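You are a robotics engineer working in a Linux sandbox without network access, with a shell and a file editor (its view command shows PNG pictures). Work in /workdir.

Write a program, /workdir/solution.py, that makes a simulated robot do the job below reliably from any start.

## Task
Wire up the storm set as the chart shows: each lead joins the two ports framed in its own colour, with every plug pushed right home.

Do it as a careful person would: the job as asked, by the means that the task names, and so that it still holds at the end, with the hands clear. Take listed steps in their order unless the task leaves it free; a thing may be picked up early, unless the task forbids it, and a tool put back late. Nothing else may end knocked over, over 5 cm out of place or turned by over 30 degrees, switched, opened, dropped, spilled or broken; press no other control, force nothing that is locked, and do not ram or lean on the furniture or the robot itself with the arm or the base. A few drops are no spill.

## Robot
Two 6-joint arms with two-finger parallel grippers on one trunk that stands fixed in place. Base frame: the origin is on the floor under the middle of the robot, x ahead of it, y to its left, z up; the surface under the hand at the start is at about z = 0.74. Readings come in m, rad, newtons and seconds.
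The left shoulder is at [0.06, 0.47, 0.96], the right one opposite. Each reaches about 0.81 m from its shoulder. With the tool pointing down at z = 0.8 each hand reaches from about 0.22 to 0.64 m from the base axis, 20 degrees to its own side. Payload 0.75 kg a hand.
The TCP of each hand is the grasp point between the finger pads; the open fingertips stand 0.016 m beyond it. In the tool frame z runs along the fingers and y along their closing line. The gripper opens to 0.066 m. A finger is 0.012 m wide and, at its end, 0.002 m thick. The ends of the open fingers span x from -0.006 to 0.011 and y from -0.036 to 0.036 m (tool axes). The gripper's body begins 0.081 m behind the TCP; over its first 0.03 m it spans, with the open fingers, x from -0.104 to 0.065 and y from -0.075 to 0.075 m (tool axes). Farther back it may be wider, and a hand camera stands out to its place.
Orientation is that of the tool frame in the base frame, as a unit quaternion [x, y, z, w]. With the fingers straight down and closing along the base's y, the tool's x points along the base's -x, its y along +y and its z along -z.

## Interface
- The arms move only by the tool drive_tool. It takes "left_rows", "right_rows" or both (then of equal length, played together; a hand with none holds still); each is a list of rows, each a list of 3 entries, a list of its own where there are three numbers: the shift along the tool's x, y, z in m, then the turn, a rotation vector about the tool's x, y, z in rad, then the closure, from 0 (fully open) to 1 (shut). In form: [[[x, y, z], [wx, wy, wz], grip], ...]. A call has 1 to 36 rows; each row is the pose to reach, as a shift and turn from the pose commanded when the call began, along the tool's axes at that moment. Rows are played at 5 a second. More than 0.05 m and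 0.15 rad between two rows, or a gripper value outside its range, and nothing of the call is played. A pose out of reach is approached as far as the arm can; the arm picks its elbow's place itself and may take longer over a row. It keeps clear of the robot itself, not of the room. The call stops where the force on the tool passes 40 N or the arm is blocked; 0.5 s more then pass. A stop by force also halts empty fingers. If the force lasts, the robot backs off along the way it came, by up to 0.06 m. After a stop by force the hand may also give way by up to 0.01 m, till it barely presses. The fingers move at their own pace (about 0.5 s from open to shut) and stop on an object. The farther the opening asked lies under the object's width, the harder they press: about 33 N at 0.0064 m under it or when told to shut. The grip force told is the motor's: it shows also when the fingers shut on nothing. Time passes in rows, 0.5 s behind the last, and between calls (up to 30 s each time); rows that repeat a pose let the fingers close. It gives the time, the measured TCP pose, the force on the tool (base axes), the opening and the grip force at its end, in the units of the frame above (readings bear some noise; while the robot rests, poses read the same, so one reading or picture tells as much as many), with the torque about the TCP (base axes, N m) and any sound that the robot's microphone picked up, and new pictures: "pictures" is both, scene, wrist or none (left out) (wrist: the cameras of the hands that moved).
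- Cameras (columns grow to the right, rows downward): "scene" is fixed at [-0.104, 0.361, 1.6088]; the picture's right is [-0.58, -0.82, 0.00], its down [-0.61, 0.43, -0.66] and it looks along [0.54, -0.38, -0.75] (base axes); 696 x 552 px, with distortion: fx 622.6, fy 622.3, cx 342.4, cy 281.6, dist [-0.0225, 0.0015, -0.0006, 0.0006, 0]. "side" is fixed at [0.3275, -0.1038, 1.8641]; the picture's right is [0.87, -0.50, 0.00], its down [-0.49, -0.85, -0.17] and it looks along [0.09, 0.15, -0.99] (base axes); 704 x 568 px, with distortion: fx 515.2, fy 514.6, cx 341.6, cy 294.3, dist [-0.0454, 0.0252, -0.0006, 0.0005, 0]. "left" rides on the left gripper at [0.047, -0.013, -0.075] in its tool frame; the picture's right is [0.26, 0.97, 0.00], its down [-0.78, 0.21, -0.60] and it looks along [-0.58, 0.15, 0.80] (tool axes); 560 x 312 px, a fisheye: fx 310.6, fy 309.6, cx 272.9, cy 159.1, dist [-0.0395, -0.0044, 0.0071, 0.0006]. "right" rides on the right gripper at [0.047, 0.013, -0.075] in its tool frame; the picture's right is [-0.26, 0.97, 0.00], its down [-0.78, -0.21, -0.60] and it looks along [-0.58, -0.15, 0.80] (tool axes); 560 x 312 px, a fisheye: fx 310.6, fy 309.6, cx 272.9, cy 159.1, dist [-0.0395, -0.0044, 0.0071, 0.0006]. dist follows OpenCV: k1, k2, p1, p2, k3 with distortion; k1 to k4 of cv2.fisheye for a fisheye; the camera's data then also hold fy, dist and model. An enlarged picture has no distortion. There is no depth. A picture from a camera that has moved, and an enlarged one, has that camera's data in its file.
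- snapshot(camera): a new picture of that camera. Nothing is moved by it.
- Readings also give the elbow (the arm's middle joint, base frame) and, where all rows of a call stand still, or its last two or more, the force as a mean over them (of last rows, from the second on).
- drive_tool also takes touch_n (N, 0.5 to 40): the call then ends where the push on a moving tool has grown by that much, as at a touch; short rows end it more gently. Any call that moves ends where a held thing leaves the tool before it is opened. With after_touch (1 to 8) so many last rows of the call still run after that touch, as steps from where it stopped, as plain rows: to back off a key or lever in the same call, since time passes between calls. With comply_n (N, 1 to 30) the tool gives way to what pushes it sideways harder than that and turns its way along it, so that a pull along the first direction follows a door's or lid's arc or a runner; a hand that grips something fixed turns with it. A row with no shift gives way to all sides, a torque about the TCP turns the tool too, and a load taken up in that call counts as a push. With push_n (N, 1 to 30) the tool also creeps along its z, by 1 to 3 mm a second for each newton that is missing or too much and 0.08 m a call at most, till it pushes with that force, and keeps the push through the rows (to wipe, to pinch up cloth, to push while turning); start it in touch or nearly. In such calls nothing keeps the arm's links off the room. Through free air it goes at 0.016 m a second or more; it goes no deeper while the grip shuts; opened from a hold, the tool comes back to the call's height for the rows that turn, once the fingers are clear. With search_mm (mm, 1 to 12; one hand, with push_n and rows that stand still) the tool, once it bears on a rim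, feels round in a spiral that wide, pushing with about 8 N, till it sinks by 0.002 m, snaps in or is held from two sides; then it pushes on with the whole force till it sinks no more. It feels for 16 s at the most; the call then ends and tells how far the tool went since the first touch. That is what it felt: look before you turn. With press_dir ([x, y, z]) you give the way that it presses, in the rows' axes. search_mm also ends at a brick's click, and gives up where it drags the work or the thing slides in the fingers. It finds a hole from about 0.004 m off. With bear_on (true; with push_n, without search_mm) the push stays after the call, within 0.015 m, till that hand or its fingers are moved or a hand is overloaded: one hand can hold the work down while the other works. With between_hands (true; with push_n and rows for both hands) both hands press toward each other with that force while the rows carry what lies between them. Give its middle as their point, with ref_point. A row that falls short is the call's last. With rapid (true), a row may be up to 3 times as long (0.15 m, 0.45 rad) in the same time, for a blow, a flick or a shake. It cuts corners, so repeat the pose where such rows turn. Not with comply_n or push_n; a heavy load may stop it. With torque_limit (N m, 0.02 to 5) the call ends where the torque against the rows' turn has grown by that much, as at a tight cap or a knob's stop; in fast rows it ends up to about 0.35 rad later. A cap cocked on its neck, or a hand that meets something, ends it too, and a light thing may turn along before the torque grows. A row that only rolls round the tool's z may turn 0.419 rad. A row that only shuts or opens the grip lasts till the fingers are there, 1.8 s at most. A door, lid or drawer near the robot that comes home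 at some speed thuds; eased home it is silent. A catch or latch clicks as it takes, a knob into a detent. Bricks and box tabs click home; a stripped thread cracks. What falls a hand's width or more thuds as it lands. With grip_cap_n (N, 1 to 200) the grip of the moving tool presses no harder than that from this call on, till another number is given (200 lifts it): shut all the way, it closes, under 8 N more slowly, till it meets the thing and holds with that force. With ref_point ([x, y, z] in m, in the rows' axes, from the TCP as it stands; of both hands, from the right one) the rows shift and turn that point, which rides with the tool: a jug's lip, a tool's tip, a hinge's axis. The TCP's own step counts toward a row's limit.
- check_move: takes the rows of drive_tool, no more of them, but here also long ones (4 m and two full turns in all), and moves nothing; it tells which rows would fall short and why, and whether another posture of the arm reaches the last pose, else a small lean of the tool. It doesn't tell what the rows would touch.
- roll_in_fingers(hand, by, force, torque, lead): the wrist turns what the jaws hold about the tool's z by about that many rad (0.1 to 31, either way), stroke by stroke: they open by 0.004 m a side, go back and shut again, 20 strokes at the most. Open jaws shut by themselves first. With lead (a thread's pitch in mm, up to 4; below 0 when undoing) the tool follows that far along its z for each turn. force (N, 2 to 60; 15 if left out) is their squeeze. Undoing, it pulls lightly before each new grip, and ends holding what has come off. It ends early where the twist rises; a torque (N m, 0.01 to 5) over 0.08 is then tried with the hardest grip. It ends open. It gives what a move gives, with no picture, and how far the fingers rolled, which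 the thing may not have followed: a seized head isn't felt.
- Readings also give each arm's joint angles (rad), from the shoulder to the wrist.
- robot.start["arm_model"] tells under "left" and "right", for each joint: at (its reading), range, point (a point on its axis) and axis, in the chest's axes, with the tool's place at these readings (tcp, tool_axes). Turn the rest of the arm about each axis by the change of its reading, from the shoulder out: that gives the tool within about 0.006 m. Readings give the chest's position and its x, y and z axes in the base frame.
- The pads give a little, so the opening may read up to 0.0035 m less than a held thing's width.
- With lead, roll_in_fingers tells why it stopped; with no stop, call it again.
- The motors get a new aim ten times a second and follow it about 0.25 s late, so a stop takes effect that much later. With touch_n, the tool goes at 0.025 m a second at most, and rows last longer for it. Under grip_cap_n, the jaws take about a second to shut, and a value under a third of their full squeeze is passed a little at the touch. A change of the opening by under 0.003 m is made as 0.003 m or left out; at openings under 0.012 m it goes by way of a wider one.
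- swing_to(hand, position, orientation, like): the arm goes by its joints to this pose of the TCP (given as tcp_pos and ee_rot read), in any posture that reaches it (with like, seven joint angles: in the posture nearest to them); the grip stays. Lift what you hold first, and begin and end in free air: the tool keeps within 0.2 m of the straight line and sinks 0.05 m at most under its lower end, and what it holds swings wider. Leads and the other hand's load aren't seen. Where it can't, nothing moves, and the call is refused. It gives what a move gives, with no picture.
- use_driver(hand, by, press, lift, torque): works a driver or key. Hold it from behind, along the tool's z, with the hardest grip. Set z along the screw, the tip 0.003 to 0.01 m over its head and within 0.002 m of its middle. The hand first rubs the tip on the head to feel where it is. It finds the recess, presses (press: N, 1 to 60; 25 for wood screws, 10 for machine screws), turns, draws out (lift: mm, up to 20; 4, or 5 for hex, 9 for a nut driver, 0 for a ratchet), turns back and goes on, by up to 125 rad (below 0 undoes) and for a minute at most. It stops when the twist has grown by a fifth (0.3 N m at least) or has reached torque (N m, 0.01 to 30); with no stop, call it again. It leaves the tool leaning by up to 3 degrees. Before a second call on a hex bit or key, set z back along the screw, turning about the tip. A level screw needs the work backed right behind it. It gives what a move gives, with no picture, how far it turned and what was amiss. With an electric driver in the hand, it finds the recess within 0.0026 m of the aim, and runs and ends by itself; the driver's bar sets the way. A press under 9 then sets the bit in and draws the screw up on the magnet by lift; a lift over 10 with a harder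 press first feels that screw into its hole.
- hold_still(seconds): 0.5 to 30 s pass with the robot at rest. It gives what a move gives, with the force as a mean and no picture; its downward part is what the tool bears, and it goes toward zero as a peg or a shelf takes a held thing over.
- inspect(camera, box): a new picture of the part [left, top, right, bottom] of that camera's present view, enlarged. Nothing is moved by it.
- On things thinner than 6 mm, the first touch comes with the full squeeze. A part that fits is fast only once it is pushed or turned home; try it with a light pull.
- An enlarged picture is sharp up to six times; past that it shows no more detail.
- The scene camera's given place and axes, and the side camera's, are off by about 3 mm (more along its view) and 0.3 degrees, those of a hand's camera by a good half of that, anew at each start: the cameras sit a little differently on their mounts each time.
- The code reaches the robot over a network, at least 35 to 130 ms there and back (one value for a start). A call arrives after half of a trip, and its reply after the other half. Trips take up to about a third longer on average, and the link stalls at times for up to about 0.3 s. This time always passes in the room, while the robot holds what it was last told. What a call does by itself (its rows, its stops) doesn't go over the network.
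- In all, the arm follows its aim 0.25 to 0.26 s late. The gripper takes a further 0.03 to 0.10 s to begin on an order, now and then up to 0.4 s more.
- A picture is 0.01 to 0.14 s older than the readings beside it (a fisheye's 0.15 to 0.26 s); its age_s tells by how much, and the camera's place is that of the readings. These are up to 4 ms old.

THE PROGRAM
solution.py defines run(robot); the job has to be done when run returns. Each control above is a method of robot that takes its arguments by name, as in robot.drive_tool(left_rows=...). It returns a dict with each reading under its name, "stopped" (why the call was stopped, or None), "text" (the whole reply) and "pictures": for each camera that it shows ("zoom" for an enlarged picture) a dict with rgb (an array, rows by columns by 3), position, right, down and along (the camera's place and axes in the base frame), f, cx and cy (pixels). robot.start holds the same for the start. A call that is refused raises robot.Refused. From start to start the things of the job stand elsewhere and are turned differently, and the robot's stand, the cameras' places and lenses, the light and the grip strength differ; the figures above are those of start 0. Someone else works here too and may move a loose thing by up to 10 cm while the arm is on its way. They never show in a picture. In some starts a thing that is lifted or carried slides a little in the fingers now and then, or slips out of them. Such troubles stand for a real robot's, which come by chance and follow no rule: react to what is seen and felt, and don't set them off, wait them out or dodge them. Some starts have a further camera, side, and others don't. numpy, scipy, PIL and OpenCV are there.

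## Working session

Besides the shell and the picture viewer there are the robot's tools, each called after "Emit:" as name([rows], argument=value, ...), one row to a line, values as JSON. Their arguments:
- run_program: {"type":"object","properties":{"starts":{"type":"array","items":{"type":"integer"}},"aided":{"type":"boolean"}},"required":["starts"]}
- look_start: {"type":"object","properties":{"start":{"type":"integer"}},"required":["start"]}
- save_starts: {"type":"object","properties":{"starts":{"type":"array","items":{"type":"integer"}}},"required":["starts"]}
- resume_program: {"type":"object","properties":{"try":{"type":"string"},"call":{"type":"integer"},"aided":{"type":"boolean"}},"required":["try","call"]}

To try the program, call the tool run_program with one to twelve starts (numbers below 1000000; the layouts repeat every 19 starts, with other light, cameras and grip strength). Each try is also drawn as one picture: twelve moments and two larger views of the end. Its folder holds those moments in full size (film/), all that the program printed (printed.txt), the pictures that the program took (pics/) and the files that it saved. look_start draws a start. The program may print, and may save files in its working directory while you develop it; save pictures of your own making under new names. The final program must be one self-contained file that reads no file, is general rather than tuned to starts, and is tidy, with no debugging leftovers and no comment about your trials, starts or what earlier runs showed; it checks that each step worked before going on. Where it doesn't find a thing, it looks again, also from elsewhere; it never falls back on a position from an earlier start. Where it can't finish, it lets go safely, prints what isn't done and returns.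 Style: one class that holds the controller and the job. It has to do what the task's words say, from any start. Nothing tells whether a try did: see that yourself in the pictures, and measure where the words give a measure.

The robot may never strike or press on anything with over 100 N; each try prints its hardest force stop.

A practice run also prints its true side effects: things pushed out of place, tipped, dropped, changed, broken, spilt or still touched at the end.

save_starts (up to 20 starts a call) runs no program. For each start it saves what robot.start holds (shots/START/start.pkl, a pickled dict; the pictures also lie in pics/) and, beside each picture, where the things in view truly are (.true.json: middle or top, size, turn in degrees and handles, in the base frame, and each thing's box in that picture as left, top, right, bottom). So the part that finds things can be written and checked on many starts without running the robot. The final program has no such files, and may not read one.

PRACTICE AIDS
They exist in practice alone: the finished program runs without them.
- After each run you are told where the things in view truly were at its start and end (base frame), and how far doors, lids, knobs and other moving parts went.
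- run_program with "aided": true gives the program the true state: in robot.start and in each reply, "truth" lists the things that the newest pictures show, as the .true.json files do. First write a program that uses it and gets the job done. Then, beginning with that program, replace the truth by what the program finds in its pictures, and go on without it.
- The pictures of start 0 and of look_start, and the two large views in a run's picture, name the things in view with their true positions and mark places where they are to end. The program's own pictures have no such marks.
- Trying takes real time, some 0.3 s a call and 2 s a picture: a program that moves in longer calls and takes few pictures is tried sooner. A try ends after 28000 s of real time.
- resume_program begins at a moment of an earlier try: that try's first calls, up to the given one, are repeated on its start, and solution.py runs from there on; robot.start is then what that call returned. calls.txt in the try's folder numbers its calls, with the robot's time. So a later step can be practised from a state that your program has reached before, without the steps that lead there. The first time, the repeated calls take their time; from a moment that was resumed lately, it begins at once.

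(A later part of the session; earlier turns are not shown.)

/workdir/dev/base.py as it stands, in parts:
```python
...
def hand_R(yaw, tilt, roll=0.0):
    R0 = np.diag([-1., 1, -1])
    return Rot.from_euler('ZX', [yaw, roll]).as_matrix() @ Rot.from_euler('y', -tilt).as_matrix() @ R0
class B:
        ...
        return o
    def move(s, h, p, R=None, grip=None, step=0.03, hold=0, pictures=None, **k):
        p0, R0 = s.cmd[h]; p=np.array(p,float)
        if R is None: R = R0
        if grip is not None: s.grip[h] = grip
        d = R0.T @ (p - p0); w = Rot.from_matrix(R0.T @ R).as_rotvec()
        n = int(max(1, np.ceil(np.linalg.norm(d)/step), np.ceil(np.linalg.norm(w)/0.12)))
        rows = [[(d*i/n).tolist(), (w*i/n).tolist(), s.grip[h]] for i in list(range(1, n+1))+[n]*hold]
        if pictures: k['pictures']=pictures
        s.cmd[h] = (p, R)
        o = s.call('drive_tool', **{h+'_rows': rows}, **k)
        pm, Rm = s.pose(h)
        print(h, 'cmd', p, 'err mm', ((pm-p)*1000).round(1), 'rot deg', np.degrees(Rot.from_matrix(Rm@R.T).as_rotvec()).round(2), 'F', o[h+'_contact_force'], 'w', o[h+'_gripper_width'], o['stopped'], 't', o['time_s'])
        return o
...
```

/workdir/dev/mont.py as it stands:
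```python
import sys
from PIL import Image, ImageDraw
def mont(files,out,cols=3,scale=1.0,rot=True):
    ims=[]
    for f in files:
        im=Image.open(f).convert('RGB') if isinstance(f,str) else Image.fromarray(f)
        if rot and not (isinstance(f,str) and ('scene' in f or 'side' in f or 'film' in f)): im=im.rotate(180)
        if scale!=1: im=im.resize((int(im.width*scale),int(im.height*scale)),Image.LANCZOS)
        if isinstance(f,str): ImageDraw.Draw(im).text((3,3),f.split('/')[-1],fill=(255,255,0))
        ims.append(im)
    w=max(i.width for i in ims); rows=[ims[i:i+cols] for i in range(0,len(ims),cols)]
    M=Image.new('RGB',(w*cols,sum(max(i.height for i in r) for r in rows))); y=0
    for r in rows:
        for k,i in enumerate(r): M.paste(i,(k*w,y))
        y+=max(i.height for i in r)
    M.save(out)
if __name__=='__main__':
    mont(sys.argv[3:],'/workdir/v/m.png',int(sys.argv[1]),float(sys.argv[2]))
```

View /workdir/v/m.png

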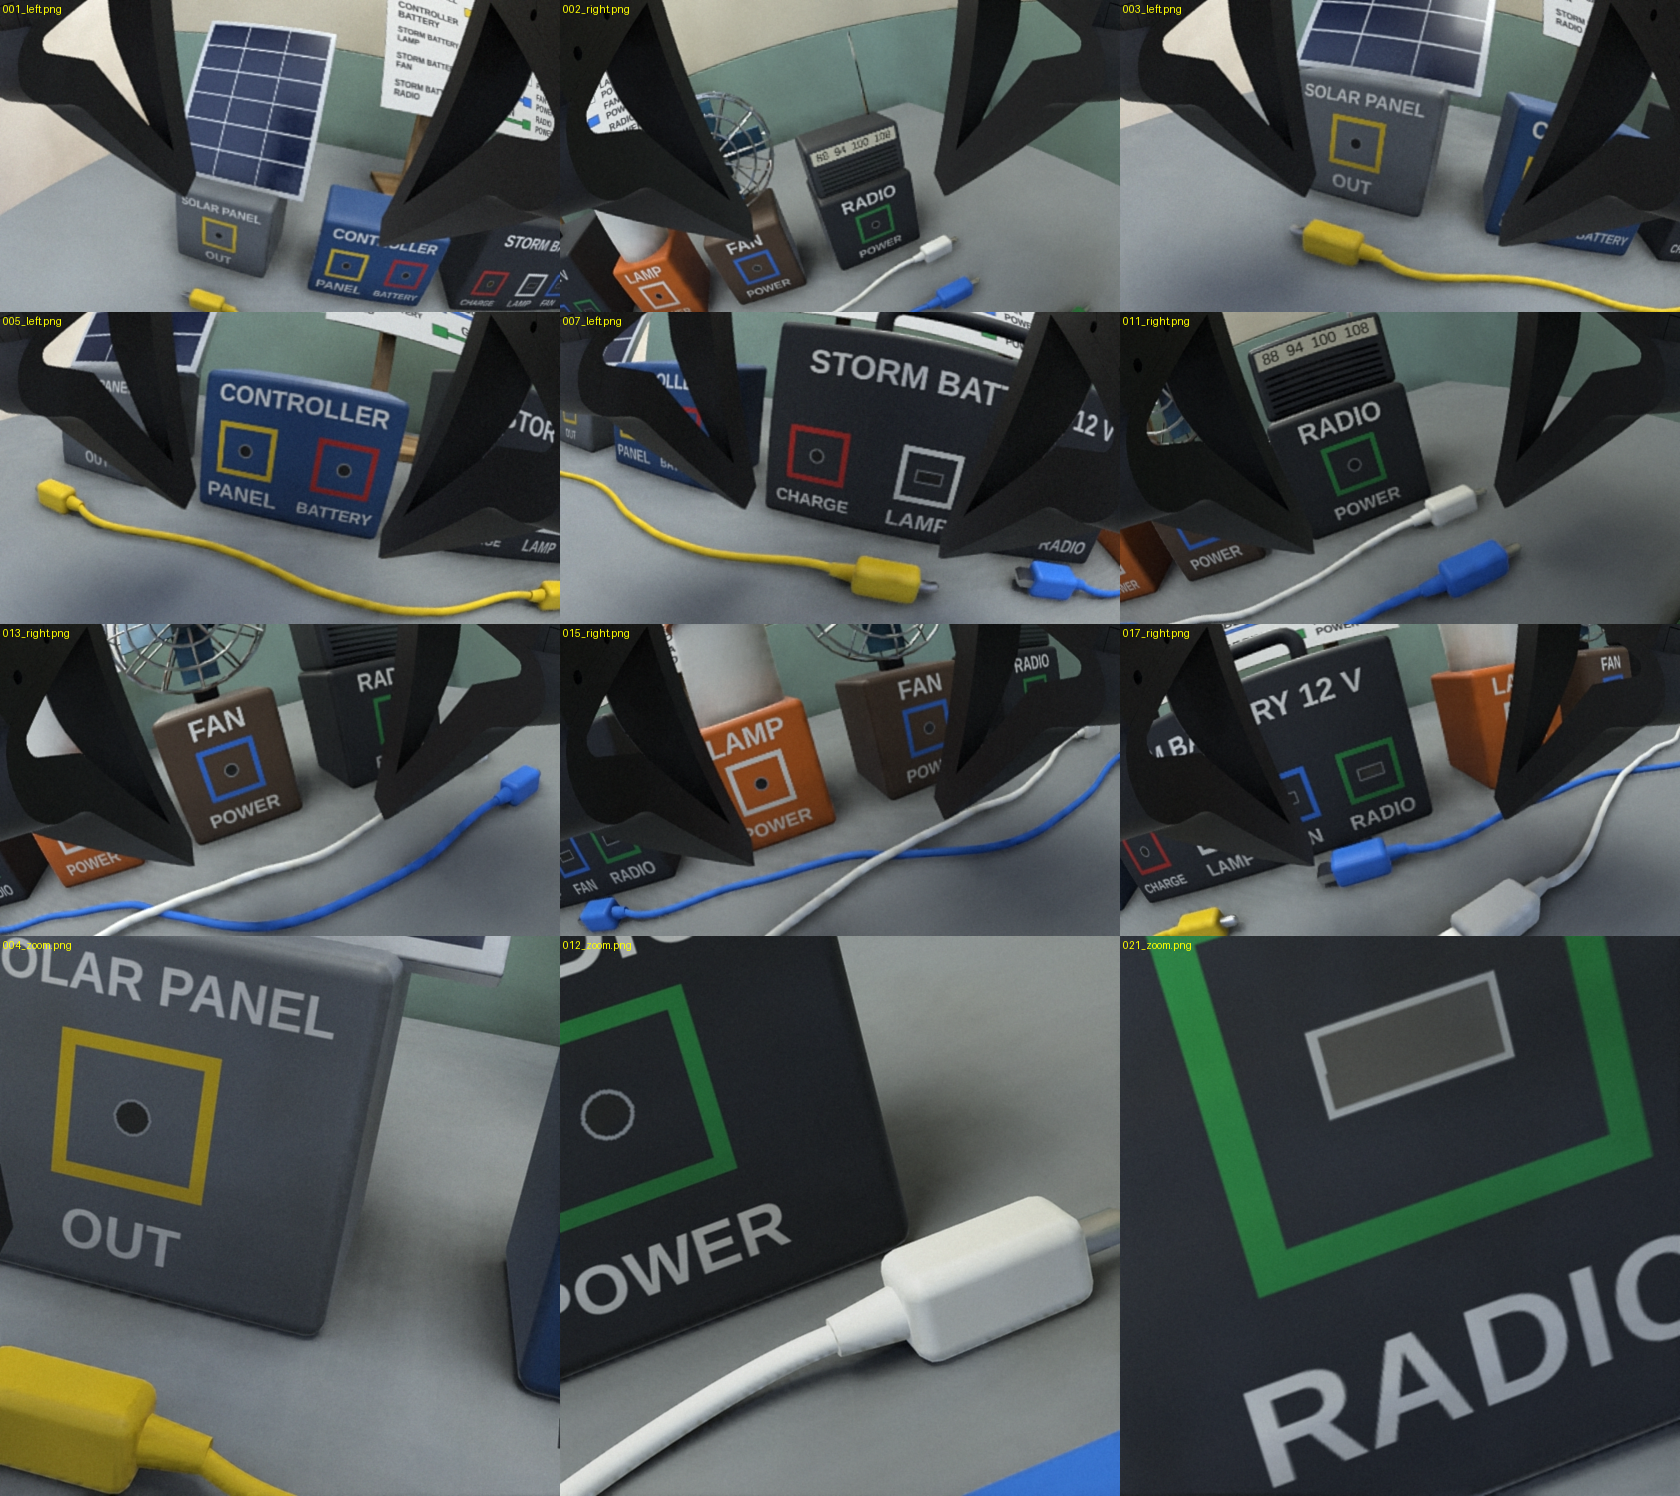

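```bash
cd /workdir; cat > dev/kin.py <<'EOF'
import numpy as np
from scipy.spatial.transform import Rotation as Rot
J=[0,1,3,4,5,6]
def rv(v): return Rot.from_rotvec(v).as_matrix()
class Kin:
    def __init__(s,start,h):
        m=start['arm_model'][h]; c=np.array(start['chest position']); A=np.array(start['chest axes']).T
        s.at=np.array(m['at'])[J]; s.rng=np.array(m['range'])[J]
        s.pt=np.array(m['point'])[J]@A.T+c; ax=np.array(m['axis'])[J]@A.T; s.ax=ax/np.linalg.norm(ax,axis=1)[:,None]
        s.tcp=A@np.array(m['tcp'])+c; s.R=Rot.from_matrix(A@np.array(m['tool_axes']).T).as_matrix()
    def fk(s,q,jac=False):
        R=np.eye(3); t=np.zeros(3); A=[];P=[]
        for i in range(6):
            A.append(R@s.ax[i]); P.append(R@s.pt[i]+t)
            Q=rv(s.ax[i]*(q[i]-s.at[i])); t=R@(s.pt[i]-Q@s.pt[i])+t; R=R@Q
        p=R@s.tcp+t
        if not jac: return p,R@s.R
        A=np.array(A);P=np.array(P)
        return p,R@s.R,np.vstack([np.cross(A,p-P).T,A.T]),P
    def ik(s,p,R,q):
        q=np.array(q,float)
        for _ in range(50):
            pp,RR,Jm,_=s.fk(q,True); e=np.r_[p-pp,Rot.from_matrix(R@RR.T).as_rotvec()]
            if np.abs(e).max()<1e-7: break
            dq=np.linalg.solve(Jm.T@Jm+1e-7*np.eye(6),Jm.T@e); q+=dq*min(1,0.3/np.abs(dq).max())
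        return q
EOF
cat > dev/a1.py <<'EOF'
import pickle,sys; sys.path.insert(0,'dev')
from kin import *
np.set_printoptions(precision=1, suppress=True, linewidth=200)
L=pickle.load(open('runs/002_start0/log.pkl','rb'))
K={h:Kin(L[0],h) for h in ('left','right')}
for o in L[1:]:
    if o['call'][0]!='drive_tool': continue
    h='left' if 'left_rows' in o['call'][1] else 'right'
    q=np.array(o[h+'_joint angles'])[J]; p,R=K[h].fk(q)
    qc=K[h].ik(*o['cmd'][h],q)
    F=np.r_[o[h+'_contact_force'],o[h+'_torque']]; tau=K[h].fk(q,True)[2].T@F
    print(h[0],'fkerr',(p-o[h+'_tcp_pos'])*1e3,'q',(q*1e3).astype(int),'q-qc',(q-qc)*1e3,'tau',np.array2string(tau,precision=2))
EOF
python3 dev/a1.py
```

```text
l fkerr [ 0.  -0.7  0.2] q [ 466 -110 2393 -733  389 1093] q-qc [ 13.4  -5.8 -16.3  27.7  17.  -11. ] tau [ 0.12 -0.34 -0.71 -0.02 -0.22  0.05]
r fkerr [ 0.3 -0.4 -0.1] q [ 649    5 2285 -801  492 1306] q-qc [  1.9  15.4 -12.7  25.8   3.4 -12.2] tau [ 0.1   0.22 -1.08 -0.14 -0.49  0.01]
l fkerr [-0.2 -0.1  0.1] q [  319   321  2349 -2143   204  2431] q-qc [  4.5 -21.6   8.6  43.7 -15.  -27. ] tau [ 0.25 -0.19  1.09  0.08 -0.36  0.03]
l fkerr [-0.4  0.4 -0.3] q [  648   429  2128 -1368   358  1915] q-qc [ -2.5 -15.7   6.9  20.6  -2.6 -18.3] tau [-0.14 -0.26  1.08  0.13  0.25 -0.02]
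l fkerr [ 0.1 -0.6  0. ] q [ 897  646 1686 -915  602 1621] q-qc [-6.4 -6.7 -1.   5.2  0.9 -8.9] tau [-0.23  0.16  1.54  0.25  0.69 -0.01]
l fkerr [-0.  -0.2  0. ] q [ 463  -89 2398 -749  384 1100] q-qc [ 10.4  15.2 -11.3  11.7  12.   -4. ] tau [ 0.48  0.24 -1.28 -0.09 -0.63 -0.02]
r fkerr [-0.1 -0.6 -0.3] q [  447   354  2288 -1836   253  2231] q-qc [  4.7 -15.1   5.   19.2  -5.2  -2.8] tau [ 0.07 -0.68  0.51  0.06  0.14  0.01]
r fkerr [-0.  -0.1  0.2] q [  730   483  2021 -1220   412  1827] q-qc [ -7.8 -12.6   7.1  -2.8 -11.3   1.5] tau [-0.19 -0.1   1.23  0.11  0.36 -0.07]
r fkerr [ 0.6 -0.3 -0. ] q [ 888  623 1733 -949  576 1655] q-qc [ -2.4 -12.9  11.3  -6.5  -6.9   9.5] tau [-0.77 -0.01  1.05  0.07  0.6  -0.04]
r fkerr [-0.4  0.   0.2] q [1037  927 1108 -691  890 1426] q-qc [ -4.  -12.8   9.   -2.6  -1.7  -0.4] tau [-0.86  0.67  1.85  0.17  1.27 -0.03]
r fkerr [ 0.3 -0.3  0.5] q [ 981 1026  925 -641  923 1307] q-qc [  1.  -10.2   4.1  -1.    1.2   0. ] tau [-1.23  0.82  1.87  0.11  1.39 -0.  ]
r fkerr [-0.  -0.5  0.4] q [ 981 1031  916 -637  927 1304] q-qc [ 0.  -9.   2.9  1.4  1.5 -0.9] tau [-0.58  0.55  1.83  0.19  1.39 -0.02]
r fkerr [ 0.2 -0.3  0.3] q [ 981 1035  909 -637  929 1302] q-qc [-1.  -8.9  3.7 -0.2 -0.2 -0.8] tau [-0.49  0.89  1.97  0.23  1.39 -0.  ]
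r fkerr [ 0.1 -0.3  0.1] q [ 981 1042  895 -634  935 1299] q-qc [-1.9 -5.8 -2.3  1.2  2.  -1.8] tau [-0.76  0.76  2.17  0.17  1.68 -0.07]
r fkerr [ 0.2 -0.4  0.1] q [ 981 1044  890 -634  939 1297] q-qc [-2.9 -7.7  0.7 -0.4  2.1 -1.7] tau [-1.05  0.99  2.15  0.19  1.59 -0.02]
r fkerr [ 0.2 -0.4  0.1] q [ 981 1049  878 -630  946 1293] q-qc [-3.9 -6.7 -3.1  2.   5.3 -3.5] tau [-1.14  0.77  2.06  0.13  1.67  0.01]
r fkerr [ 0.4 -0.6  0.6] q [ 981 1054  867 -628  951 1290] q-qc [-4.9 -5.8 -5.9  2.4  6.3 -4.4] tau [-1.09  1.17  2.36  0.21  1.75  0.01]
r fkerr [ 0.6 -0.3  0.6] q [ 981 1054  867 -628  949 1290] q-qc [ -3.9  -1.7 -14.1   4.    8.3  -6.5] tau [ 0.45 -0.52 -0.01  0.05  0.22 -0.02]
r fkerr [ 0.4 -0.6  0.3] q [ 981 1054  873 -628  949 1292] q-qc [ -2.9   2.3 -16.3   5.6  12.1  -6.7] tau [ 0.1  -1.09 -1.13 -0.21 -0.5  -0.01]
r fkerr [-0.6  0.2  0.5] q [ 983 1054  876 -628  948 1292] q-qc [  0.1   6.2 -21.3   7.2  15.   -8.8] tau [ 0.4  -0.99 -1.24 -0.13 -0.67  0.02]
r fkerr [-0.3  0.5  0.4] q [ 983 1054  881 -628  944 1293] q-qc [  1.   10.1 -24.3   8.8  14.8  -9.8] tau [ 0.75 -0.43 -0.92  0.   -0.68  0.01]
r fkerr [ 0.1 -0.4 -0.2] q [ 981 1054  895 -630  937 1297] q-qc [  0.   14.  -18.1   8.4  11.5  -7.9] tau [ 0.83 -1.31 -1.7  -0.14 -1.    0.02]
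r fkerr [ 0.1 -0.8 -0.4] q [ 981 1054  904 -632  932 1299] q-qc [  1.   17.8 -16.9   8.   10.2  -8. ] tau [ 0.52 -0.8  -1.83 -0.19 -1.31  0.05]
r fkerr [-0.1  0.   0.7] q [ 981 1052  908 -634  929 1300] q-qc [  2.   19.6 -20.6   7.6  10.9  -9. ] tau [ 0.38 -0.74 -1.33 -0.15 -0.85  0.02]
r fkerr [ 0.2 -0.3  0.8] q [ 979 1052  918 -635  925 1302] q-qc [  1.   23.3 -18.2   8.2  10.6  -9. ] tau [ 0.84 -0.38 -1.5  -0.05 -1.23  0.03]
r fkerr [ 0.4 -0.4  0.4] q [ 979 1052  923 -637  923 1304] q-qc [  1.   25.2 -13.4   5.5   7.2  -5.7] tau [ 1.25  0.01 -1.29  0.06 -1.23  0.  ]
r fkerr [ 0.3 -0.2  0.4] q [ 979 1052  923 -637  923 1304] q-qc [  1.   27.  -13.5   4.7   5.9  -4.4] tau [ 0.68 -0.25 -1.47 -0.11 -1.24  0.01]
r fkerr [ 0.3 -0.1  0.3] q [ 979 1052  923 -637  923 1304] q-qc [  1.   28.8 -13.7   3.9   4.5  -3.2] tau [ 0.61 -0.26 -1.87 -0.19 -1.63  0.02]
r fkerr [ 0.1 -0.3  0.2] q [ 979 1051  925 -637  923 1304] q-qc [  1.   29.7 -11.8   3.1   3.1  -1.9] tau [ 0.95  0.34 -1.23  0.04 -1.34  0.03]
r fkerr [ 0.1 -0.2  0.1] q [ 979 1051  925 -637  923 1304] q-qc [  1.   31.5 -11.9   2.4   1.8  -0.6] tau [ 1.17 -0.22 -1.83 -0.06 -1.74  0.03]
r fkerr [-0.2 -0.5 -0.6] q [ 979 1051  927 -637  923 1304] q-qc [  1.   33.3 -10.    1.6   0.4   0.7] tau [ 0.48 -0.23 -1.9  -0.22 -1.74 -0.  ]
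r fkerr [-0.2 -0.4 -0.7] q [ 979 1051  927 -637  923 1304] q-qc [ 1.  31.5 -9.9  2.4  1.8 -0.6] tau [ 0.7   0.37 -1.26 -0.08 -1.42 -0.03]
r fkerr [-0.2 -0.4  0.4] q [ 979 1049  927 -637  925 1302] q-qc [ 1.  27.7 -9.8  3.1  5.1 -3.9] tau [ 0.52  0.2  -0.51  0.05 -0.68  0.01]
r fkerr [-0.2 -0.5  0.2] q [ 979 1049  927 -637  925 1302] q-qc [ 1.  25.8 -9.7  3.9  6.5 -5.2] tau [ 0.43  0.61 -0.13  0.11 -0.41  0.02]
r fkerr [-0.1 -0.4  0. ] q [ 979 1049  927 -637  925 1302] q-qc [ 1.  24.  -9.5  4.7  7.9 -6.4] tau [ 0.15  0.67 -0.11  0.05 -0.38  0.01]
r fkerr [-0.   0.2  0.1] q [ 979 1049  927 -637  923 1304] q-qc [ 1.  22.2 -9.4  5.5  7.2 -5.7] tau [ 0.69 -0.44 -1.61 -0.12 -1.26  0.02]
r fkerr [-0.   0.1 -0. ] q [ 979 1049  927 -637  923 1304] q-qc [ 1.  20.3 -9.2  6.2  8.6 -7. ] tau [ 0.05  0.1  -0.23  0.02 -0.24  0.03]
r fkerr [-0.1  0.1 -0.1] q [ 979 1049  927 -637  923 1304] q-qc [ 1.  18.4 -9.   7.   9.9 -8.3] tau [ 0.1  -0.13 -0.24  0.01 -0.13  0.01]
r fkerr [ 0.7 -0.8 -0.3] q [ 977 1049  927 -637  923 1304] q-qc [-1.  16.6 -8.8  7.8 11.2 -9.5] tau [0.28 0.43 0.25 0.14 0.06 0.03]
```

```bash
cd /workdir; cat > dev/cam.py <<'EOF'
import numpy as np, cv2
class Cam:
    def __init__(s,d):
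        s.rgb=d['rgb']; s.p=np.array(d['position'],float)
        u,_,vt=np.linalg.svd(np.array([d['right'],d['down'],d['along']],float).T); s.R=u@vt
        s.f=np.array([d['f'],d.get('fy',d['f'])]); s.c=np.array([d['cx'],d['cy']])
        s.dist=np.array(d.get('dist',[0]*5),float); s.fish=d.get('model')=='fisheye'
        s.K=np.array([[s.f[0],0,s.c[0]],[0,s.f[1],s.c[1]],[0,0,1]])
    def pix(s,X):
        X=np.asarray(X,float); x,y,z=X[...,0],X[...,1],X[...,2]; k=s.dist
        if s.fish:
            r=np.hypot(x,y)+1e-12; t=np.arctan2(r,z); t2=t*t
            g=t*(1+t2*(k[0]+t2*(k[1]+t2*(k[2]+t2*k[3]))))/r; u,v=x*g,y*g
        else:
            z=np.maximum(z,1e-4); x,y=x/z,y/z; r2=np.minimum(x*x+y*y,2); g=1+r2*(k[0]+r2*(k[1]+r2*k[4]))
            u=x*g+2*k[2]*x*y+k[3]*(r2+2*x*x); v=y*g+k[2]*(r2+2*y*y)+2*k[3]*x*y
        return np.stack([u,v],-1)*s.f+s.c
    def project(s,P): return s.pix((np.asarray(P,float)-s.p)@s.R)
    def rays(s,px):
        px=np.asarray(px,float).reshape(-1,1,2)
        n=(cv2.fisheye.undistortPoints(px,s.K,s.dist) if s.fish else cv2.undistortPoints(px,s.K,s.dist)).reshape(-1,2)
        d=np.c_[n,np.ones(len(n))]; return d/np.linalg.norm(d,axis=1)[:,None]
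    def onplane(s,px,z):
        d=s.rays(px)@s.R.T; return s.p+d*((z-s.p[2])/d[:,2])[:,None]
EOF
cat > dev/a2.py <<'EOF'
import pickle,sys; sys.path.insert(0,'dev')
from cam import *
from mont import mont
# front view of the device row from the scene camera, for a few guesses of the row's plane
out=[]
for st in (1,4):
    d=pickle.load(open(f'shots/{st}/start.pkl','rb'))
    c=Cam(d['pictures']['side'])
    X,Y=np.meshgrid(np.arange(0.95,0.15,-0.001),np.arange(0.75,-0.75,-0.001),indexing='ij')
    uv=c.project(np.stack([X,Y,0.74+0*X],-1)).astype(np.float32)
    im=cv2.remap(c.rgb,uv[...,0],uv[...,1],cv2.INTER_CUBIC)
    for x in np.arange(0.2,0.9,0.1): cv2.line(im,(0,int(round((0.95-x)*1000))),(1500,int(round((0.95-x)*1000))),(255,0,255),1); cv2.putText(im,f'{x:.1f}',(0,int((0.95-x)*1000)),0,0.5,(255,255,0))
    for y in np.arange(-0.7,0.75,0.1): cv2.line(im,(int(round((0.75-y)*1000)),0),(int(round((0.75-y)*1000)),800),(255,0,255),1); cv2.putText(im,f'{y:.1f}',(int((0.75-y)*1000),15),0,0.5,(255,255,0))
    out.append(im)
mont(out,'v/m.png',1,rot=False)
EOF
python3 dev/a2.py
```

```text
(no output)
```

View /workdir/v/m.png

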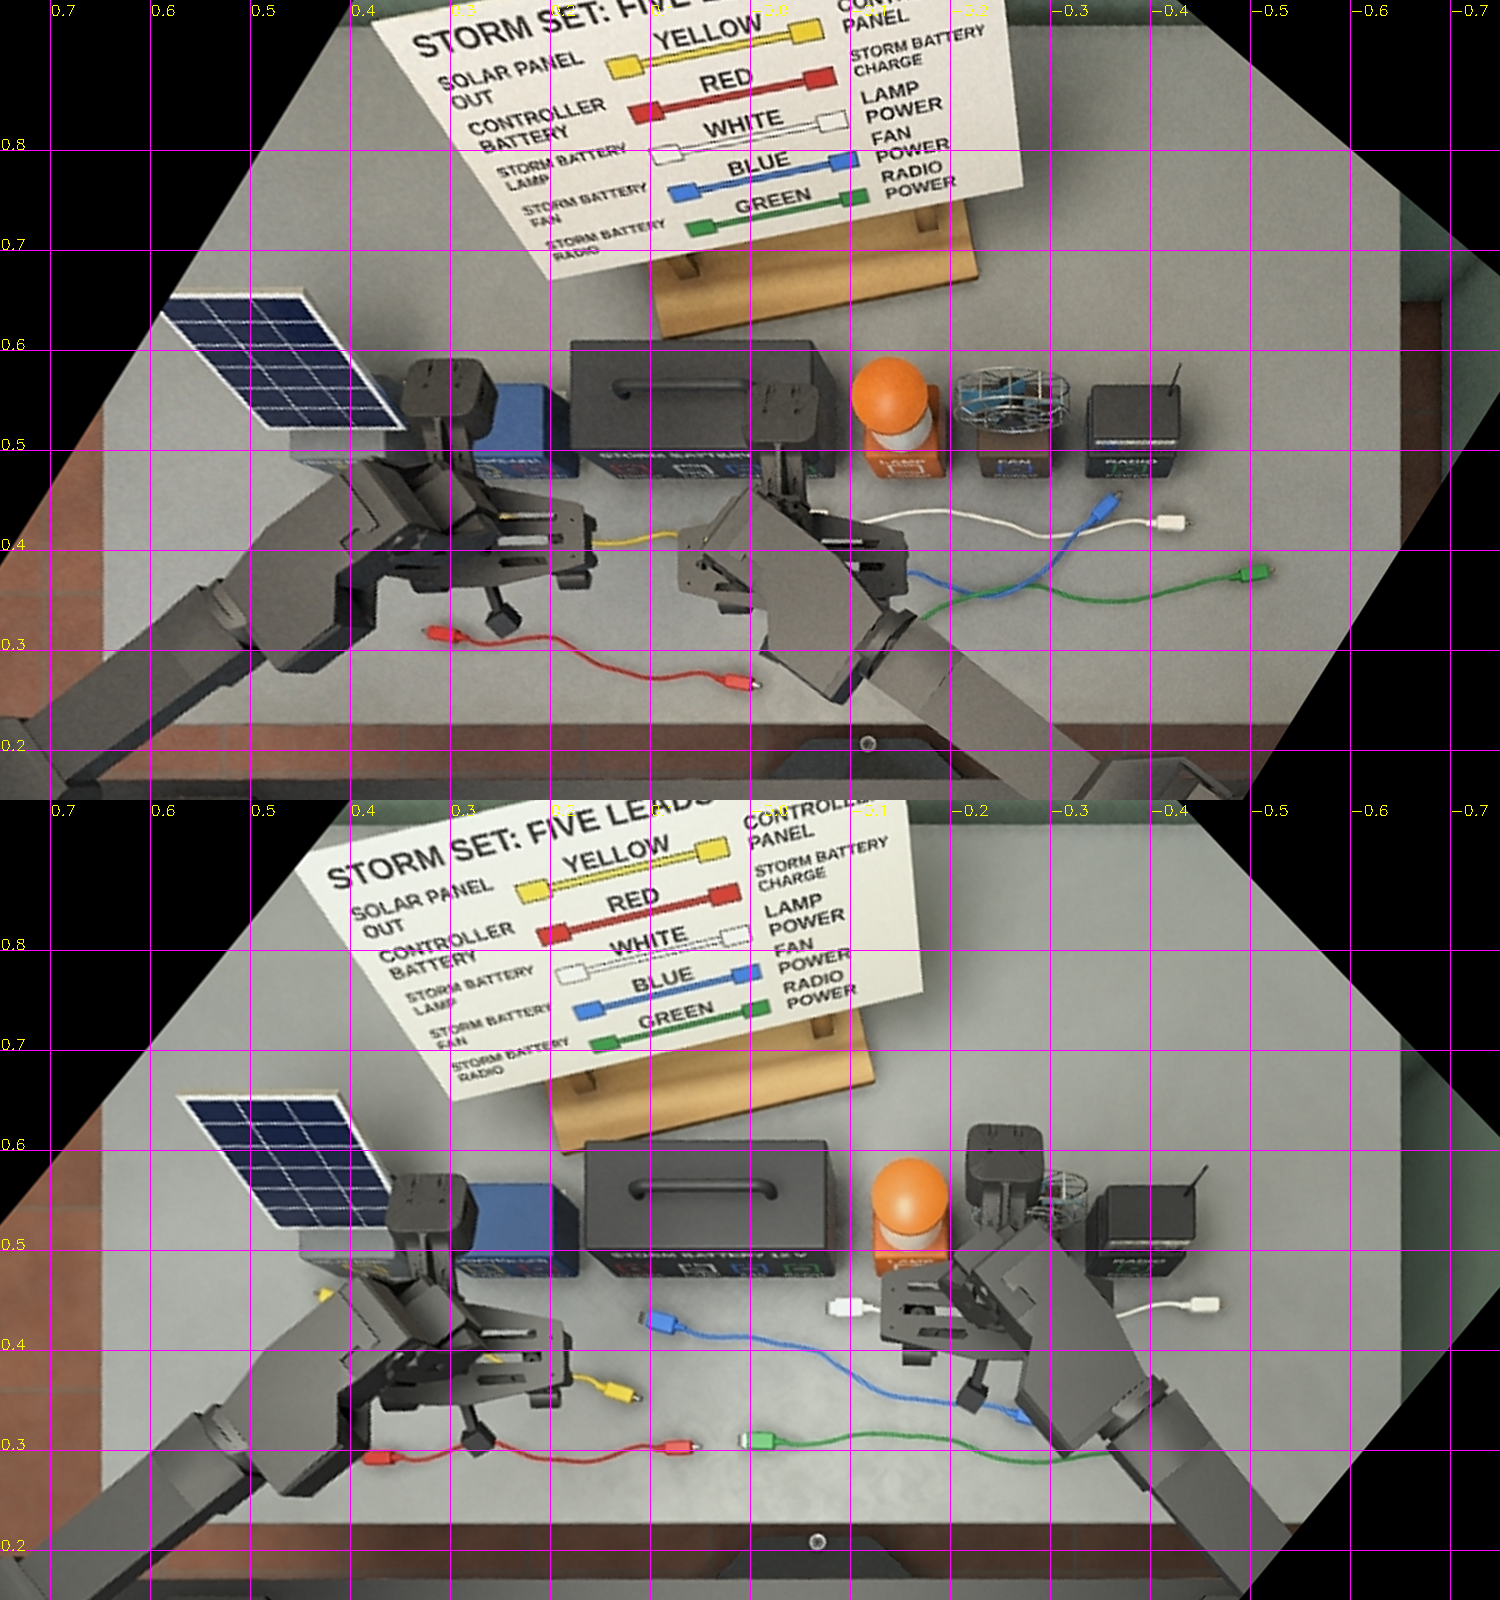

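```bash
cd /workdir; cat > dev/a3.py <<'EOF'
import pickle,sys; sys.path.insert(0,'dev')
from kin import *
from base import hand_R
np.set_printoptions(precision=2, suppress=True, linewidth=200)
d=pickle.load(open('shots/0/start.pkl','rb'))
for h in ('left','right'):
    K=Kin(d,h); p,R,Jm,P=K.fk(np.zeros(6),True); print(h,'zero: tcp',p.round(4),'\nR',R.round(4).tolist(),'\naxes',Jm[3:].T.round(4).tolist(),'\npts',P.round(4).tolist())
K=Kin(d,'left')
def track(p,yaw,tilt,roll=0):
    q=K.at.copy(); p0,R0=K.fk(q)
    for s in np.linspace(0,1,8): q=K.ik(p0+(np.array(p)-p0)*s,hand_R(np.radians(yaw)*s,0),q)
    for s in np.linspace(0,1,12): q=K.ik(np.array(p),hand_R(np.radians(yaw),np.radians(tilt)*s,0),q)
    return q,np.abs(K.fk(q)[0]-p).max()
for tilt in (20,30):
  for x in (0.45,0.51):
    for y in (0.45,0.38,0.3,0.2,0.1,0,-0.08): print('port tilt',tilt,x,y,*track([x,y,0.78],0,tilt))
for yaw in (90,-90):
  for x in (0.24,0.33,0.45):
    for y in (0.5,0.4,0.25,0.1,-0.05,-0.15): print('pick',yaw,x,y,*track([x,y,0.76],yaw,30))
EOF
python3 dev/a3.py | cut -c1-150 | sed 's/\] .*e-.*/]/'
```

```text
left zero: tcp [0.12 0.47 1.76] 
R [[1.0, 0.0009, -0.0008], [-0.0009, 1.0, 0.0001], [0.0008, -0.0001, 1.0]] 
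axes [[0.0, 0.0, -1.0], [0.0001, 1.0, 0.0], [0.0001, 1.0, -0.0], [0.0001, 0.0, -1.0], [0.0002, 1.0, -0.0], [0.0, -0.0001, -1.0]] 
pts [[0.0601, 0.4697, 0.9121], [0.0601, 0.4697, 0.9601], [0.1196, 0.4697, 1.2601], [0.1197, 0.4697, 1.4601], [0.1197, 0.4697, 1.5602], [0.1197, 0.4697
right zero: tcp [ 0.12 -0.47  1.76] 
R [[1.0, -0.0006, -0.0009], [0.0006, 1.0, -0.0], [0.0009, -0.0, 1.0]] 
axes [[0.0, 0.0, 1.0], [0.0001, 1.0, 0.0], [0.0001, 1.0, 0.0], [-0.0001, -0.0001, 1.0], [0.0002, 1.0, 0.0], [-0.0001, -0.0, 1.0]] 
pts [[0.0599, -0.4703, 0.912], [0.0599, -0.4703, 0.9601], [0.1195, -0.4704, 1.2601], [0.1194, -0.4703, 1.4601], [0.1195, -0.4703, 1.5602], [0.1195, -0
port tilt 20 0.45 0.45 [ 0.06  0.36  2.22 -0.09  0.22  0.15]
port tilt 20 0.45 0.38 [ 0.27  0.38  2.17 -0.35  0.27  0.59]
port tilt 20 0.45 0.3 [ 0.49  0.44  2.05 -0.45  0.38  0.88]
port tilt 20 0.45 0.2 [ 0.7   0.56  1.81 -0.44  0.54  1.05]
port tilt 20 0.45 0.1 [ 0.85  0.74  1.45 -0.39  0.75  1.11]
port tilt 20 0.45 0 [ 0.97  1.02  0.89 -0.33  1.05  1.11]
port tilt 20 0.45 -0.08 [ 1.04  1.3   0.33 -0.29  1.34  1.08] 0.02631654613791591
port tilt 20 0.51 0.45 [ 0.05  0.48  1.97 -0.05  0.34  0.1 ]
port tilt 20 0.51 0.38 [ 0.23  0.5   1.93 -0.21  0.38  0.41]
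port tilt 20 0.51 0.3 [ 0.42  0.56  1.82 -0.31  0.47  0.68]
port tilt 20 0.51 0.2 [ 0.61  0.68  1.58 -0.34  0.63  0.87]
port tilt 20 0.51 0.1 [ 0.77  0.86  1.2  -0.32  0.85  0.95]
port tilt 20 0.51 0 [ 0.89  1.32  0.29 -0.28  1.32  0.93]
port tilt 20 0.51 -0.08 [ 0.96  1.47 -0.03 -0.26  1.49  0.95] 0.0515122530245989
port tilt 30 0.45 0.45 [ 0.07  0.35  2.34 -2.65  0.07  2.71]
port tilt 30 0.45 0.38 [ 0.3   0.37  2.29 -1.69  0.15  1.95]
port tilt 30 0.45 0.3 [ 0.53  0.43  2.16 -1.23  0.27  1.69]
port tilt 30 0.45 0.2 [ 0.75  0.55  1.91 -0.91  0.44  1.54]
port tilt 30 0.45 0.1 [ 0.91  0.71  1.56 -0.71  0.65  1.43]
port tilt 30 0.45 0 [ 1.02  0.97  1.05 -0.56  0.92  1.32]
port tilt 30 0.45 -0.08 [ 1.08  1.32  0.33 -0.47  1.26  1.17] 0.013757180353515044
port tilt 30 0.51 0.45 [ 0.06  0.46  2.1  -0.43  0.07  0.47]
port tilt 30 0.51 0.38 [ 0.25  0.48  2.06 -0.91  0.16  1.12]
port tilt 30 0.51 0.3 [ 0.45  0.53  1.94 -0.87  0.29  1.25]
port tilt 30 0.51 0.2 [ 0.66  0.65  1.7  -0.73  0.47  1.26]
port tilt 30 0.51 0.1 [ 0.81  0.82  1.34 -0.6   0.69  1.23]
port tilt 30 0.51 0 [ 0.93  1.64 -0.32 -0.41  1.49  0.89]
port tilt 30 0.51 -0.08 [ 1.    1.5  -0.03 -0.41  1.39  1.  ] 0.03753926673039
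pick 90 0.24 0.5 [ 0.37  0.3   2.68 -0.98  0.6   2.87]
pick 90 0.24 0.4 [ 0.76  0.36  2.49 -0.56  0.75  2.83]
pick 90 0.24 0.25 [ 1.06  0.54  2.03 -0.29  1.05  2.83]
pick 90 0.24 0.1 [ 1.2   0.85  1.38 -0.18  1.42  2.85]
pick 90 0.24 -0.05 [ 1.29  1.33  0.38 -0.14  1.94  2.85] 0.039969545557728456
pick 90 0.24 -0.15 [ 1.33  1.37  0.28 -0.1   1.99  2.9 ] 0.1306531197600946
pick 90 0.33 0.5 [ 0.25  0.4   2.38 -0.85  0.7   2.57]
pick 90 0.33 0.4 [ 0.56  0.46  2.23 -0.6   0.85  2.62]
pick 90 0.33 0.25 [ 0.87  0.64  1.81 -0.36  1.13  2.67]
pick 90 0.33 0.1 [ 1.05  0.97  1.12 -0.25  1.52  2.69]
pick 90 0.33 -0.05 [ 1.16  1.28  0.47 -0.18  1.87  2.74] 0.06781877314818897
pick 90 0.33 -0.15 [ 1.21  1.27  0.47 -0.13  1.89  2.8 ] 0.15400209190098518
pick 90 0.45 0.5 [ 0.18  0.6   1.91 -0.7   0.87  2.27]
pick 90 0.45 0.4 [ 0.41  0.66  1.78 -0.57  1.01  2.36]
pick 90 0.45 0.25 [ 0.69  0.85  1.37 -0.41  1.3   2.44]
pick 90 0.45 0.1 [ 0.88  1.41  0.21 -0.34  1.92  2.4 ] 0.0036722531477899056
pick 90 0.45 -0.05 [ 1.01  1.45  0.12 -0.23  2.01  2.56] 0.10202100524486267
pick 90 0.45 -0.15 [ 1.07  1.32  0.37 -0.17  1.91  2.67] 0.18120357720123864
pick -90 0.24 0.5 [-0.63  0.33  2.58  0.7   0.68 -2.84]
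pick -90 0.24 0.4 [-0.17  0.29  2.72  1.19  0.56 -2.9 ]
pick -90 0.24 0.25 [ 0.59  0.32  2.6   1.77  0.44 -2.7 ]
pick -90 0.24 0.1 [ 0.98  0.47  2.2   1.5   0.28 -2.02]
pick -90 0.24 -0.05 [ 1.17  0.73  1.63  0.59  0.36 -0.92]
pick -90 0.24 -0.15 [ 1.24  1.85 -0.66  0.17  1.46 -0.31]
pick -90 0.33 0.5 [-0.45  0.43  2.3   0.69  0.79 -2.61]
pick -90 0.33 0.4 [-0.11  0.39  2.4   0.96  0.65 -2.55]
pick -90 0.33 0.25 [ 0.42  0.42  2.31  1.25  0.5  -2.3 ]
pick -90 0.33 0.1 [ 0.79  0.57  1.97  1.06  0.42 -1.73]
pick -90 0.33 -0.05 [ 1.    0.84  1.4   0.56  0.53 -1.01]
pick -90 0.33 -0.15 [ 1.09  1.67 -0.31  0.24  1.32 -0.49]
pick -90 0.45 0.5 [-0.32  0.63  1.84  0.62  0.95 -2.33]
pick -90 0.45 0.4 [-0.08  0.59  1.93  0.75  0.82 -2.22]
pick -90 0.45 0.25 [ 0.3   0.62  1.86  0.85  0.69 -1.95]
pick -90 0.45 0.1 [ 0.61  0.77  1.54  0.74  0.66 -1.52]
pick -90 0.45 -0.05 [ 0.82  1.75 -0.46  0.35  1.46 -0.72]
pick -90 0.45 -0.15 [ 0.93  1.33  0.36  0.32  1.04 -0.73] 0.04031470068651671
```

```bash
cd /workdir; cat > dev/base.py <<'EOF'
import numpy as np, pickle, cv2, time
from scipy.spatial.transform import Rotation as Rot
np.set_printoptions(precision=4, suppress=True, linewidth=170)
rad=np.radians
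def hand_R(yaw, tilt, roll=0.0):
    return Rot.from_euler('ZXY', [yaw, roll, -tilt]).as_matrix() @ np.diag([-1., 1, -1])
JI=[0,1,3,4,5,6]
class Kin:
    def __init__(s,h):
        s.s=1. if h=='right' else -1.; s.S=np.array([0.06,-0.47*s.s,0.96]); s.L1=np.hypot(0.05955,0.3); s.ph=np.arctan2(0.05955,0.3)
    def fk(s,q):
        A=Rot.from_euler('ZY',[s.s*q[0],q[1]+q[2]]).as_matrix()
        R=A@Rot.from_euler('ZYZ',[s.s*q[3],q[4],s.s*q[5]]).as_matrix()
        E=s.S+Rot.from_euler('ZY',[s.s*q[0],q[1]+s.ph]).as_matrix()[:,2]*s.L1
        return E+0.3*A[:,2]+0.2*R[:,2],R
    def ik(s,p,R):
        W=np.array(p)-0.2*R[:,2]-s.S; az=np.arctan2(W[1],W[0]); r=np.hypot(W[0],W[1])
        b=np.arccos(np.clip((W@W-s.L1**2-0.09)/(0.6*s.L1),-1,1))
        q2=np.arctan2(r,W[2])-np.arctan2(0.3*np.sin(b),s.L1+0.3*np.cos(b))-s.ph; q3=b+s.ph
        e=(Rot.from_euler('ZY',[az,q2+q3]).inv()*Rot.from_matrix(R)).as_euler('ZYZ')
        return np.array([s.s*az,q2,q3,s.s*e[0],e[1],s.s*e[2]])
class B:
    def __init__(s, robot):
        s.r = robot; s.last = robot.start; s.log=[robot.start]
        s.K={h:Kin(h) for h in ('left','right')}
        s.cmd = {h: s.pose(h) for h in ('left','right')}
        s.grip = {'left':0.,'right':0.}; s.t0=time.time()
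    def q(s,h): return np.array(s.last[h+'_joint angles'])[JI]
    def pose(s, h):
        return np.array(s.last[h+'_tcp_pos']), Rot.from_quat(s.last[h+'_ee_rot']).as_matrix()
    def call(s, name, **k):
        t=time.time(); o = getattr(s.r, name)(**k)
        o2=dict(o); o2['call']=(name,k); o2['cmd']=dict(s.cmd); o2['real']=time.time()-t; o2['last']={a:b for a,b in s.last.items() if a!='pictures'}; s.log.append(o2)
        if 'left_tcp_pos' in o: s.last = o
        return o
    def report(s,h,tag=''):
        o=s.last; p,R=s.cmd[h]; pm, Rm = s.pose(h)
        print(len(s.log)-1,tag,h[0], 'cmd', p, 'err', ((pm-p)*1000).round(1), 'dq', ((s.q(h)-s.K[h].ik(p,R))*1e3).round(0), 'F', o[h+'_contact_force'], 'w', o[h+'_gripper_width'],o[h+'_gripper_force'], o['stopped'] or '', 't', o['time_s'])
    def swing(s,h,p,R):
        q=s.K[h].ik(p,R); s.cmd[h]=(np.array(p,float),R)
        o=s.call('swing_to',hand=h,position=list(map(float,p)),orientation=Rot.from_matrix(R).as_quat().tolist(),like=np.insert(q,2,0).tolist()); s.report(h,'swing'); return o
    def play(s,h,poses,grip=None,quiet=False,**k):
        if grip is not None: s.grip[h] = grip
        for i in range(0,len(poses),36):
            p0, R0 = s.cmd[h]; part=poses[i:i+36]
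            rows=[[(R0.T@(p-p0)).tolist(),Rot.from_matrix(R0.T@R).as_rotvec().tolist(),s.grip[h]] for p,R in part]
            s.cmd[h]=part[-1]
            o = s.call('drive_tool', **{h+'_rows': rows}, **k)
        if not quiet: s.report(h)
        return o
    def move(s, h, p=None, R=None, step=0.03, hold=0, **k):
        p0, R0 = s.cmd[h]; p=p0 if p is None else np.array(p,float)
        if R is None: R = R0
        d = p - p0; w = Rot.from_matrix(R0.T @ R).as_rotvec()
        n = int(max(1, np.ceil(np.linalg.norm(d)/step), np.ceil(np.linalg.norm(w)/0.12)))
        return s.play(h,[(p0+d*i/n,R0@Rot.from_rotvec(w*i/n).as_matrix()) for i in list(range(1, n+1))+[n]*hold],**k)
    def zoom(s,cam,c,half): return s.call('inspect',camera=cam,box=[int(c[0]-half),int(c[1]-half),int(c[0]+half),int(c[1]+half)])
    def save(s, name='log.pkl'):
        pickle.dump(s.log, open(name,'wb')); print('real',time.time()-s.t0)
EOF
cat dev/base.py dev/cam.py > solution.py; cat >> solution.py <<'EOF'
def run(robot):
    b = B(robot)
    side=Cam(robot.start['pictures']['side']); scene=Cam(robot.start['pictures']['scene'])
    try:
        b.swing('right',[0.35,-0.25,0.95],hand_R(0,rad(30)))
        P=np.array([0.343,0.328,0.747]); yaw=rad(84); R=hand_R(yaw,rad(30)); tcp=P-R@np.array([0.0,0,0.012])
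        b.swing('left',tcp+[0,0,0.10],R)
        b.move('left',tcp+[0,0,0.04],grip=0.4,pictures='wrist')
        b.zoom('left',[273,120],110)
        b.move('left',tcp+[0,0,0.012],pictures='wrist')
        b.zoom('left',[273,120],70)
        o=b.move('left',tcp+[0,0,-0.02],step=0.002,touch_n=5,pictures='wrist'); print(o['text'])
        b.zoom('left',[273,120],70)
        b.zoom('scene',scene.project(P+[0,0,0.03]),58)
        o=b.move('left',grip=1,hold=3,pictures='wrist')
        b.zoom('left',[273,120],70)
        b.move('left',b.cmd['left'][0]+[0,0,0.06],pictures='both')
        b.zoom('left',[273,120],70)
        b.swing('left',[0.42,0.28,0.81],hand_R(0,rad(30)))
        b.move('left',[0.47,0.24,0.785],pictures='both')
        b.zoom('left',[273,130],80)
        b.swing('right',[0.42,0.05,0.80],hand_R(rad(80),rad(45)))
        b.call('snapshot',camera='right')
        b.call('snapshot',camera='side')
        b.zoom('right',[273,150],100)
        print([t for t in b.log[-1]['truth']['things'] if 'red' in t['name']] if isinstance(b.log[-1]['truth'],dict) else b.log[-1]['truth'])
    finally:
        b.save()
EOF
```

```text
(no output)
```

Emit:
run_program(starts=[0], aided=true)

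```text
start 0: the program ran to its end; ended at 16 s after 20 calls; force stops 0; side effects: storm red lead a is still touched; picture: runs/003_start0/film.png
truly, at the start (base frame, m): yellow lead middle [0.476, 0.256, 0.743]; yellow round plug middle [0.474, 0.404, 0.747], turned 1.0 degrees; yellow round plug middle [0.478, 0.108, 0.747], turned -179.0 degrees; red lead middle [0.326, 0.181, 0.743]; red round plug middle [0.343, 0.328, 0.747], turned -6.0 degrees; red round plug middle [0.31, 0.033, 0.747], turned 174.0 degrees; white lead middle [0.47, -0.193, 0.744]; white flat plug middle [0.428, -0.022, 0.747], turned 10.0 degrees; white round plug middle [0.497, -0.367, 0.747], turned 180.0 degrees; blue lead middle [0.467, -0.168, 0.743]; blue flat plug middle [0.494, 0.016, 0.747], turned -5.0 degrees; blue round plug middle [0.443, -0.352, 0.747], turned 178.0 degrees; green lead middle [0.356, -0.196, 0.743]; green flat plug middle [0.354, 0.007, 0.747], turned 0.0 degrees; green round plug middle [0.357, -0.399, 0.747], turned -180.0 degrees
truly, at the end (base frame, m): yellow lead middle [0.476, 0.256, 0.743]; yellow round plug middle [0.474, 0.404, 0.747], turned 1.0 degrees; yellow round plug middle [0.478, 0.108, 0.747], turned -179.0 degrees; red lead middle [0.355, 0.176, 0.751]; red round plug middle [0.474, 0.239, 0.769], turned -91.0 degrees; red round plug middle [0.31, 0.049, 0.747], turned 179.0 degrees; white lead middle [0.47, -0.193, 0.744]; white flat plug middle [0.428, -0.022, 0.747], turned 10.0 degrees; white round plug middle [0.497, -0.367, 0.747], turned 180.0 degrees; blue lead middle [0.467, -0.168, 0.743]; blue flat plug middle [0.494, 0.016, 0.747], turned -5.0 degrees; blue round plug middle [0.443, -0.352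, 0.747], turned 178.0 degrees; green lead middle [0.356, -0.196, 0.743]; green flat plug middle [0.354, 0.007, 0.747], turned 0.0 degrees; green round plug middle [0.357, -0.399, 0.747], turned -180.0 degrees; wiring chart middle [0.807, 0.091, 0.928], turned -78.0 degrees
.256, 0.743], 'corners': [[0.477, 0.129, 0.747], [0.474, 0.382, 0.747], [0.474, 0.382, 0.747], [0.477, 0.129, 0.747]], 'top_z': 0.747}, {'name': 'yellow round plug', 'centre': [0.474, 0.404, 0.747], 'size': [0.014, 0.014, 0.048], 'yaw': 1.0, 'tilt': 90, 'foot_top_z': [0.74, 0.754]}, {'name': 'yellow round plug', 'centre': [0.478, 0.108, 0.747], 'size': [0.014, 0.014, 0.048], 'yaw': -179.0, 'tilt': 90, 'foot_top_z': [0.74, 0.754]}, {'name': 'red lead', 'centre': [0.355, 0.176, 0.751], 'corners': [[0.452, 0.24, 0.77], [0.434, 0.243, 0.767], [0.31, 0.071, 0.747], [0.31, 0.071, 0.747]], 'top_z': 0.77}, {'name': 'red round plug', 'centre': [0.474, 0.239, 0.769], 'size': [0.014, 0.014, 0.048], 'yaw': -91.0, 'tilt': 89, 'foot_top_z': [0.762, 0.777]}, {'name': 'red round plug', 'centre': [0.31, 0.049, 0.747], 'size': [0.014, 0.014, 0.048], 'yaw': 179.0, 'tilt': 90, 'foot_top_z': [0.74, 0.754]}, {'name': 'white lead', 'centre': [0.47, -0.193, 0.744], 'corners': [[0.497, -0.345, 0.747], [0.432, -0.043, 0.747], [0.432, -0.043, 0.747], [0.497, -0.345, 0.747]], 'top_z': 0.747}, {'name': 'white flat plug', 'centre': [0.428, -0.022, 0.747], 'size': [0.018, 0.014, 0.047], 'yaw': 10.0, 'tilt': 90, 'foot_top_z': [0.74, 0.754]}, {'name': 'white round plug', 'centre': [0.497, -0.367, 0.747], 'size': [0.014, 0.014, 0.048], 'yaw': 180.0, 'tilt': 90, 'foot_top_z': [0.74, 0.754]}, {'name': 'blue lead', 'centre': [0.467, -0.168, 0.743], 'corners': [[0.492, -0.006, 0.747], [0.492, -0.006, 0.747], [0.444, -0.33, 0.747], [0.444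, -0.33, 0.747]], 'top_z': 0.747}, {'name': 'blue flat plug', 'centre': [0.494, 0.016, 0.747], 'size': [0.018, 0.014, 0.047], 'yaw': -5.0, 'tilt': 90, 'foot_top_z': [0.74, 0.754]}, {'name': 'blue round plug', 'centre': [0.443, -0.352, 0.747], 'size': [0.014, 0.014, 0.048], 'yaw': 178.0, 'tilt': 90, 'foot_top_z': [0.74, 0.754]}, {'name': 'green lead', 'centre': [0.356, -0.196, 0.743], 'corners': [[0.357, -0.377, 0.747], [0.354, -0.014, 0.747], [0.354, -0.014, 0.747], [0.357, -0.377, 0.747]], 'top_z': 0.747}, {'name': 'green flat plug', 'centre': [0.354, 0.007, 0.747], 'size': [0.018, 0.014, 0.047], 'yaw': 0.0, 'tilt': 90, 'foot_top_z': [0.74, 0.754]}, {'name': 'green round plug', 'centre': [0.357, -0.399, 0.747], 'size': [0.014, 0.014, 0.048], 'yaw': -180.0, 'tilt': 90, 'foot_top_z': [0.74, 0.754]}, {'name': 'wiring chart', 'centre': [0.807, 0.091, 0.928], 'size': [0.42, 0.13, 0.375], 'yaw': -78.0, 'tilt': 0, 'foot_top_z': [0.74, 1.115]}]
real 53.06179428100586
```

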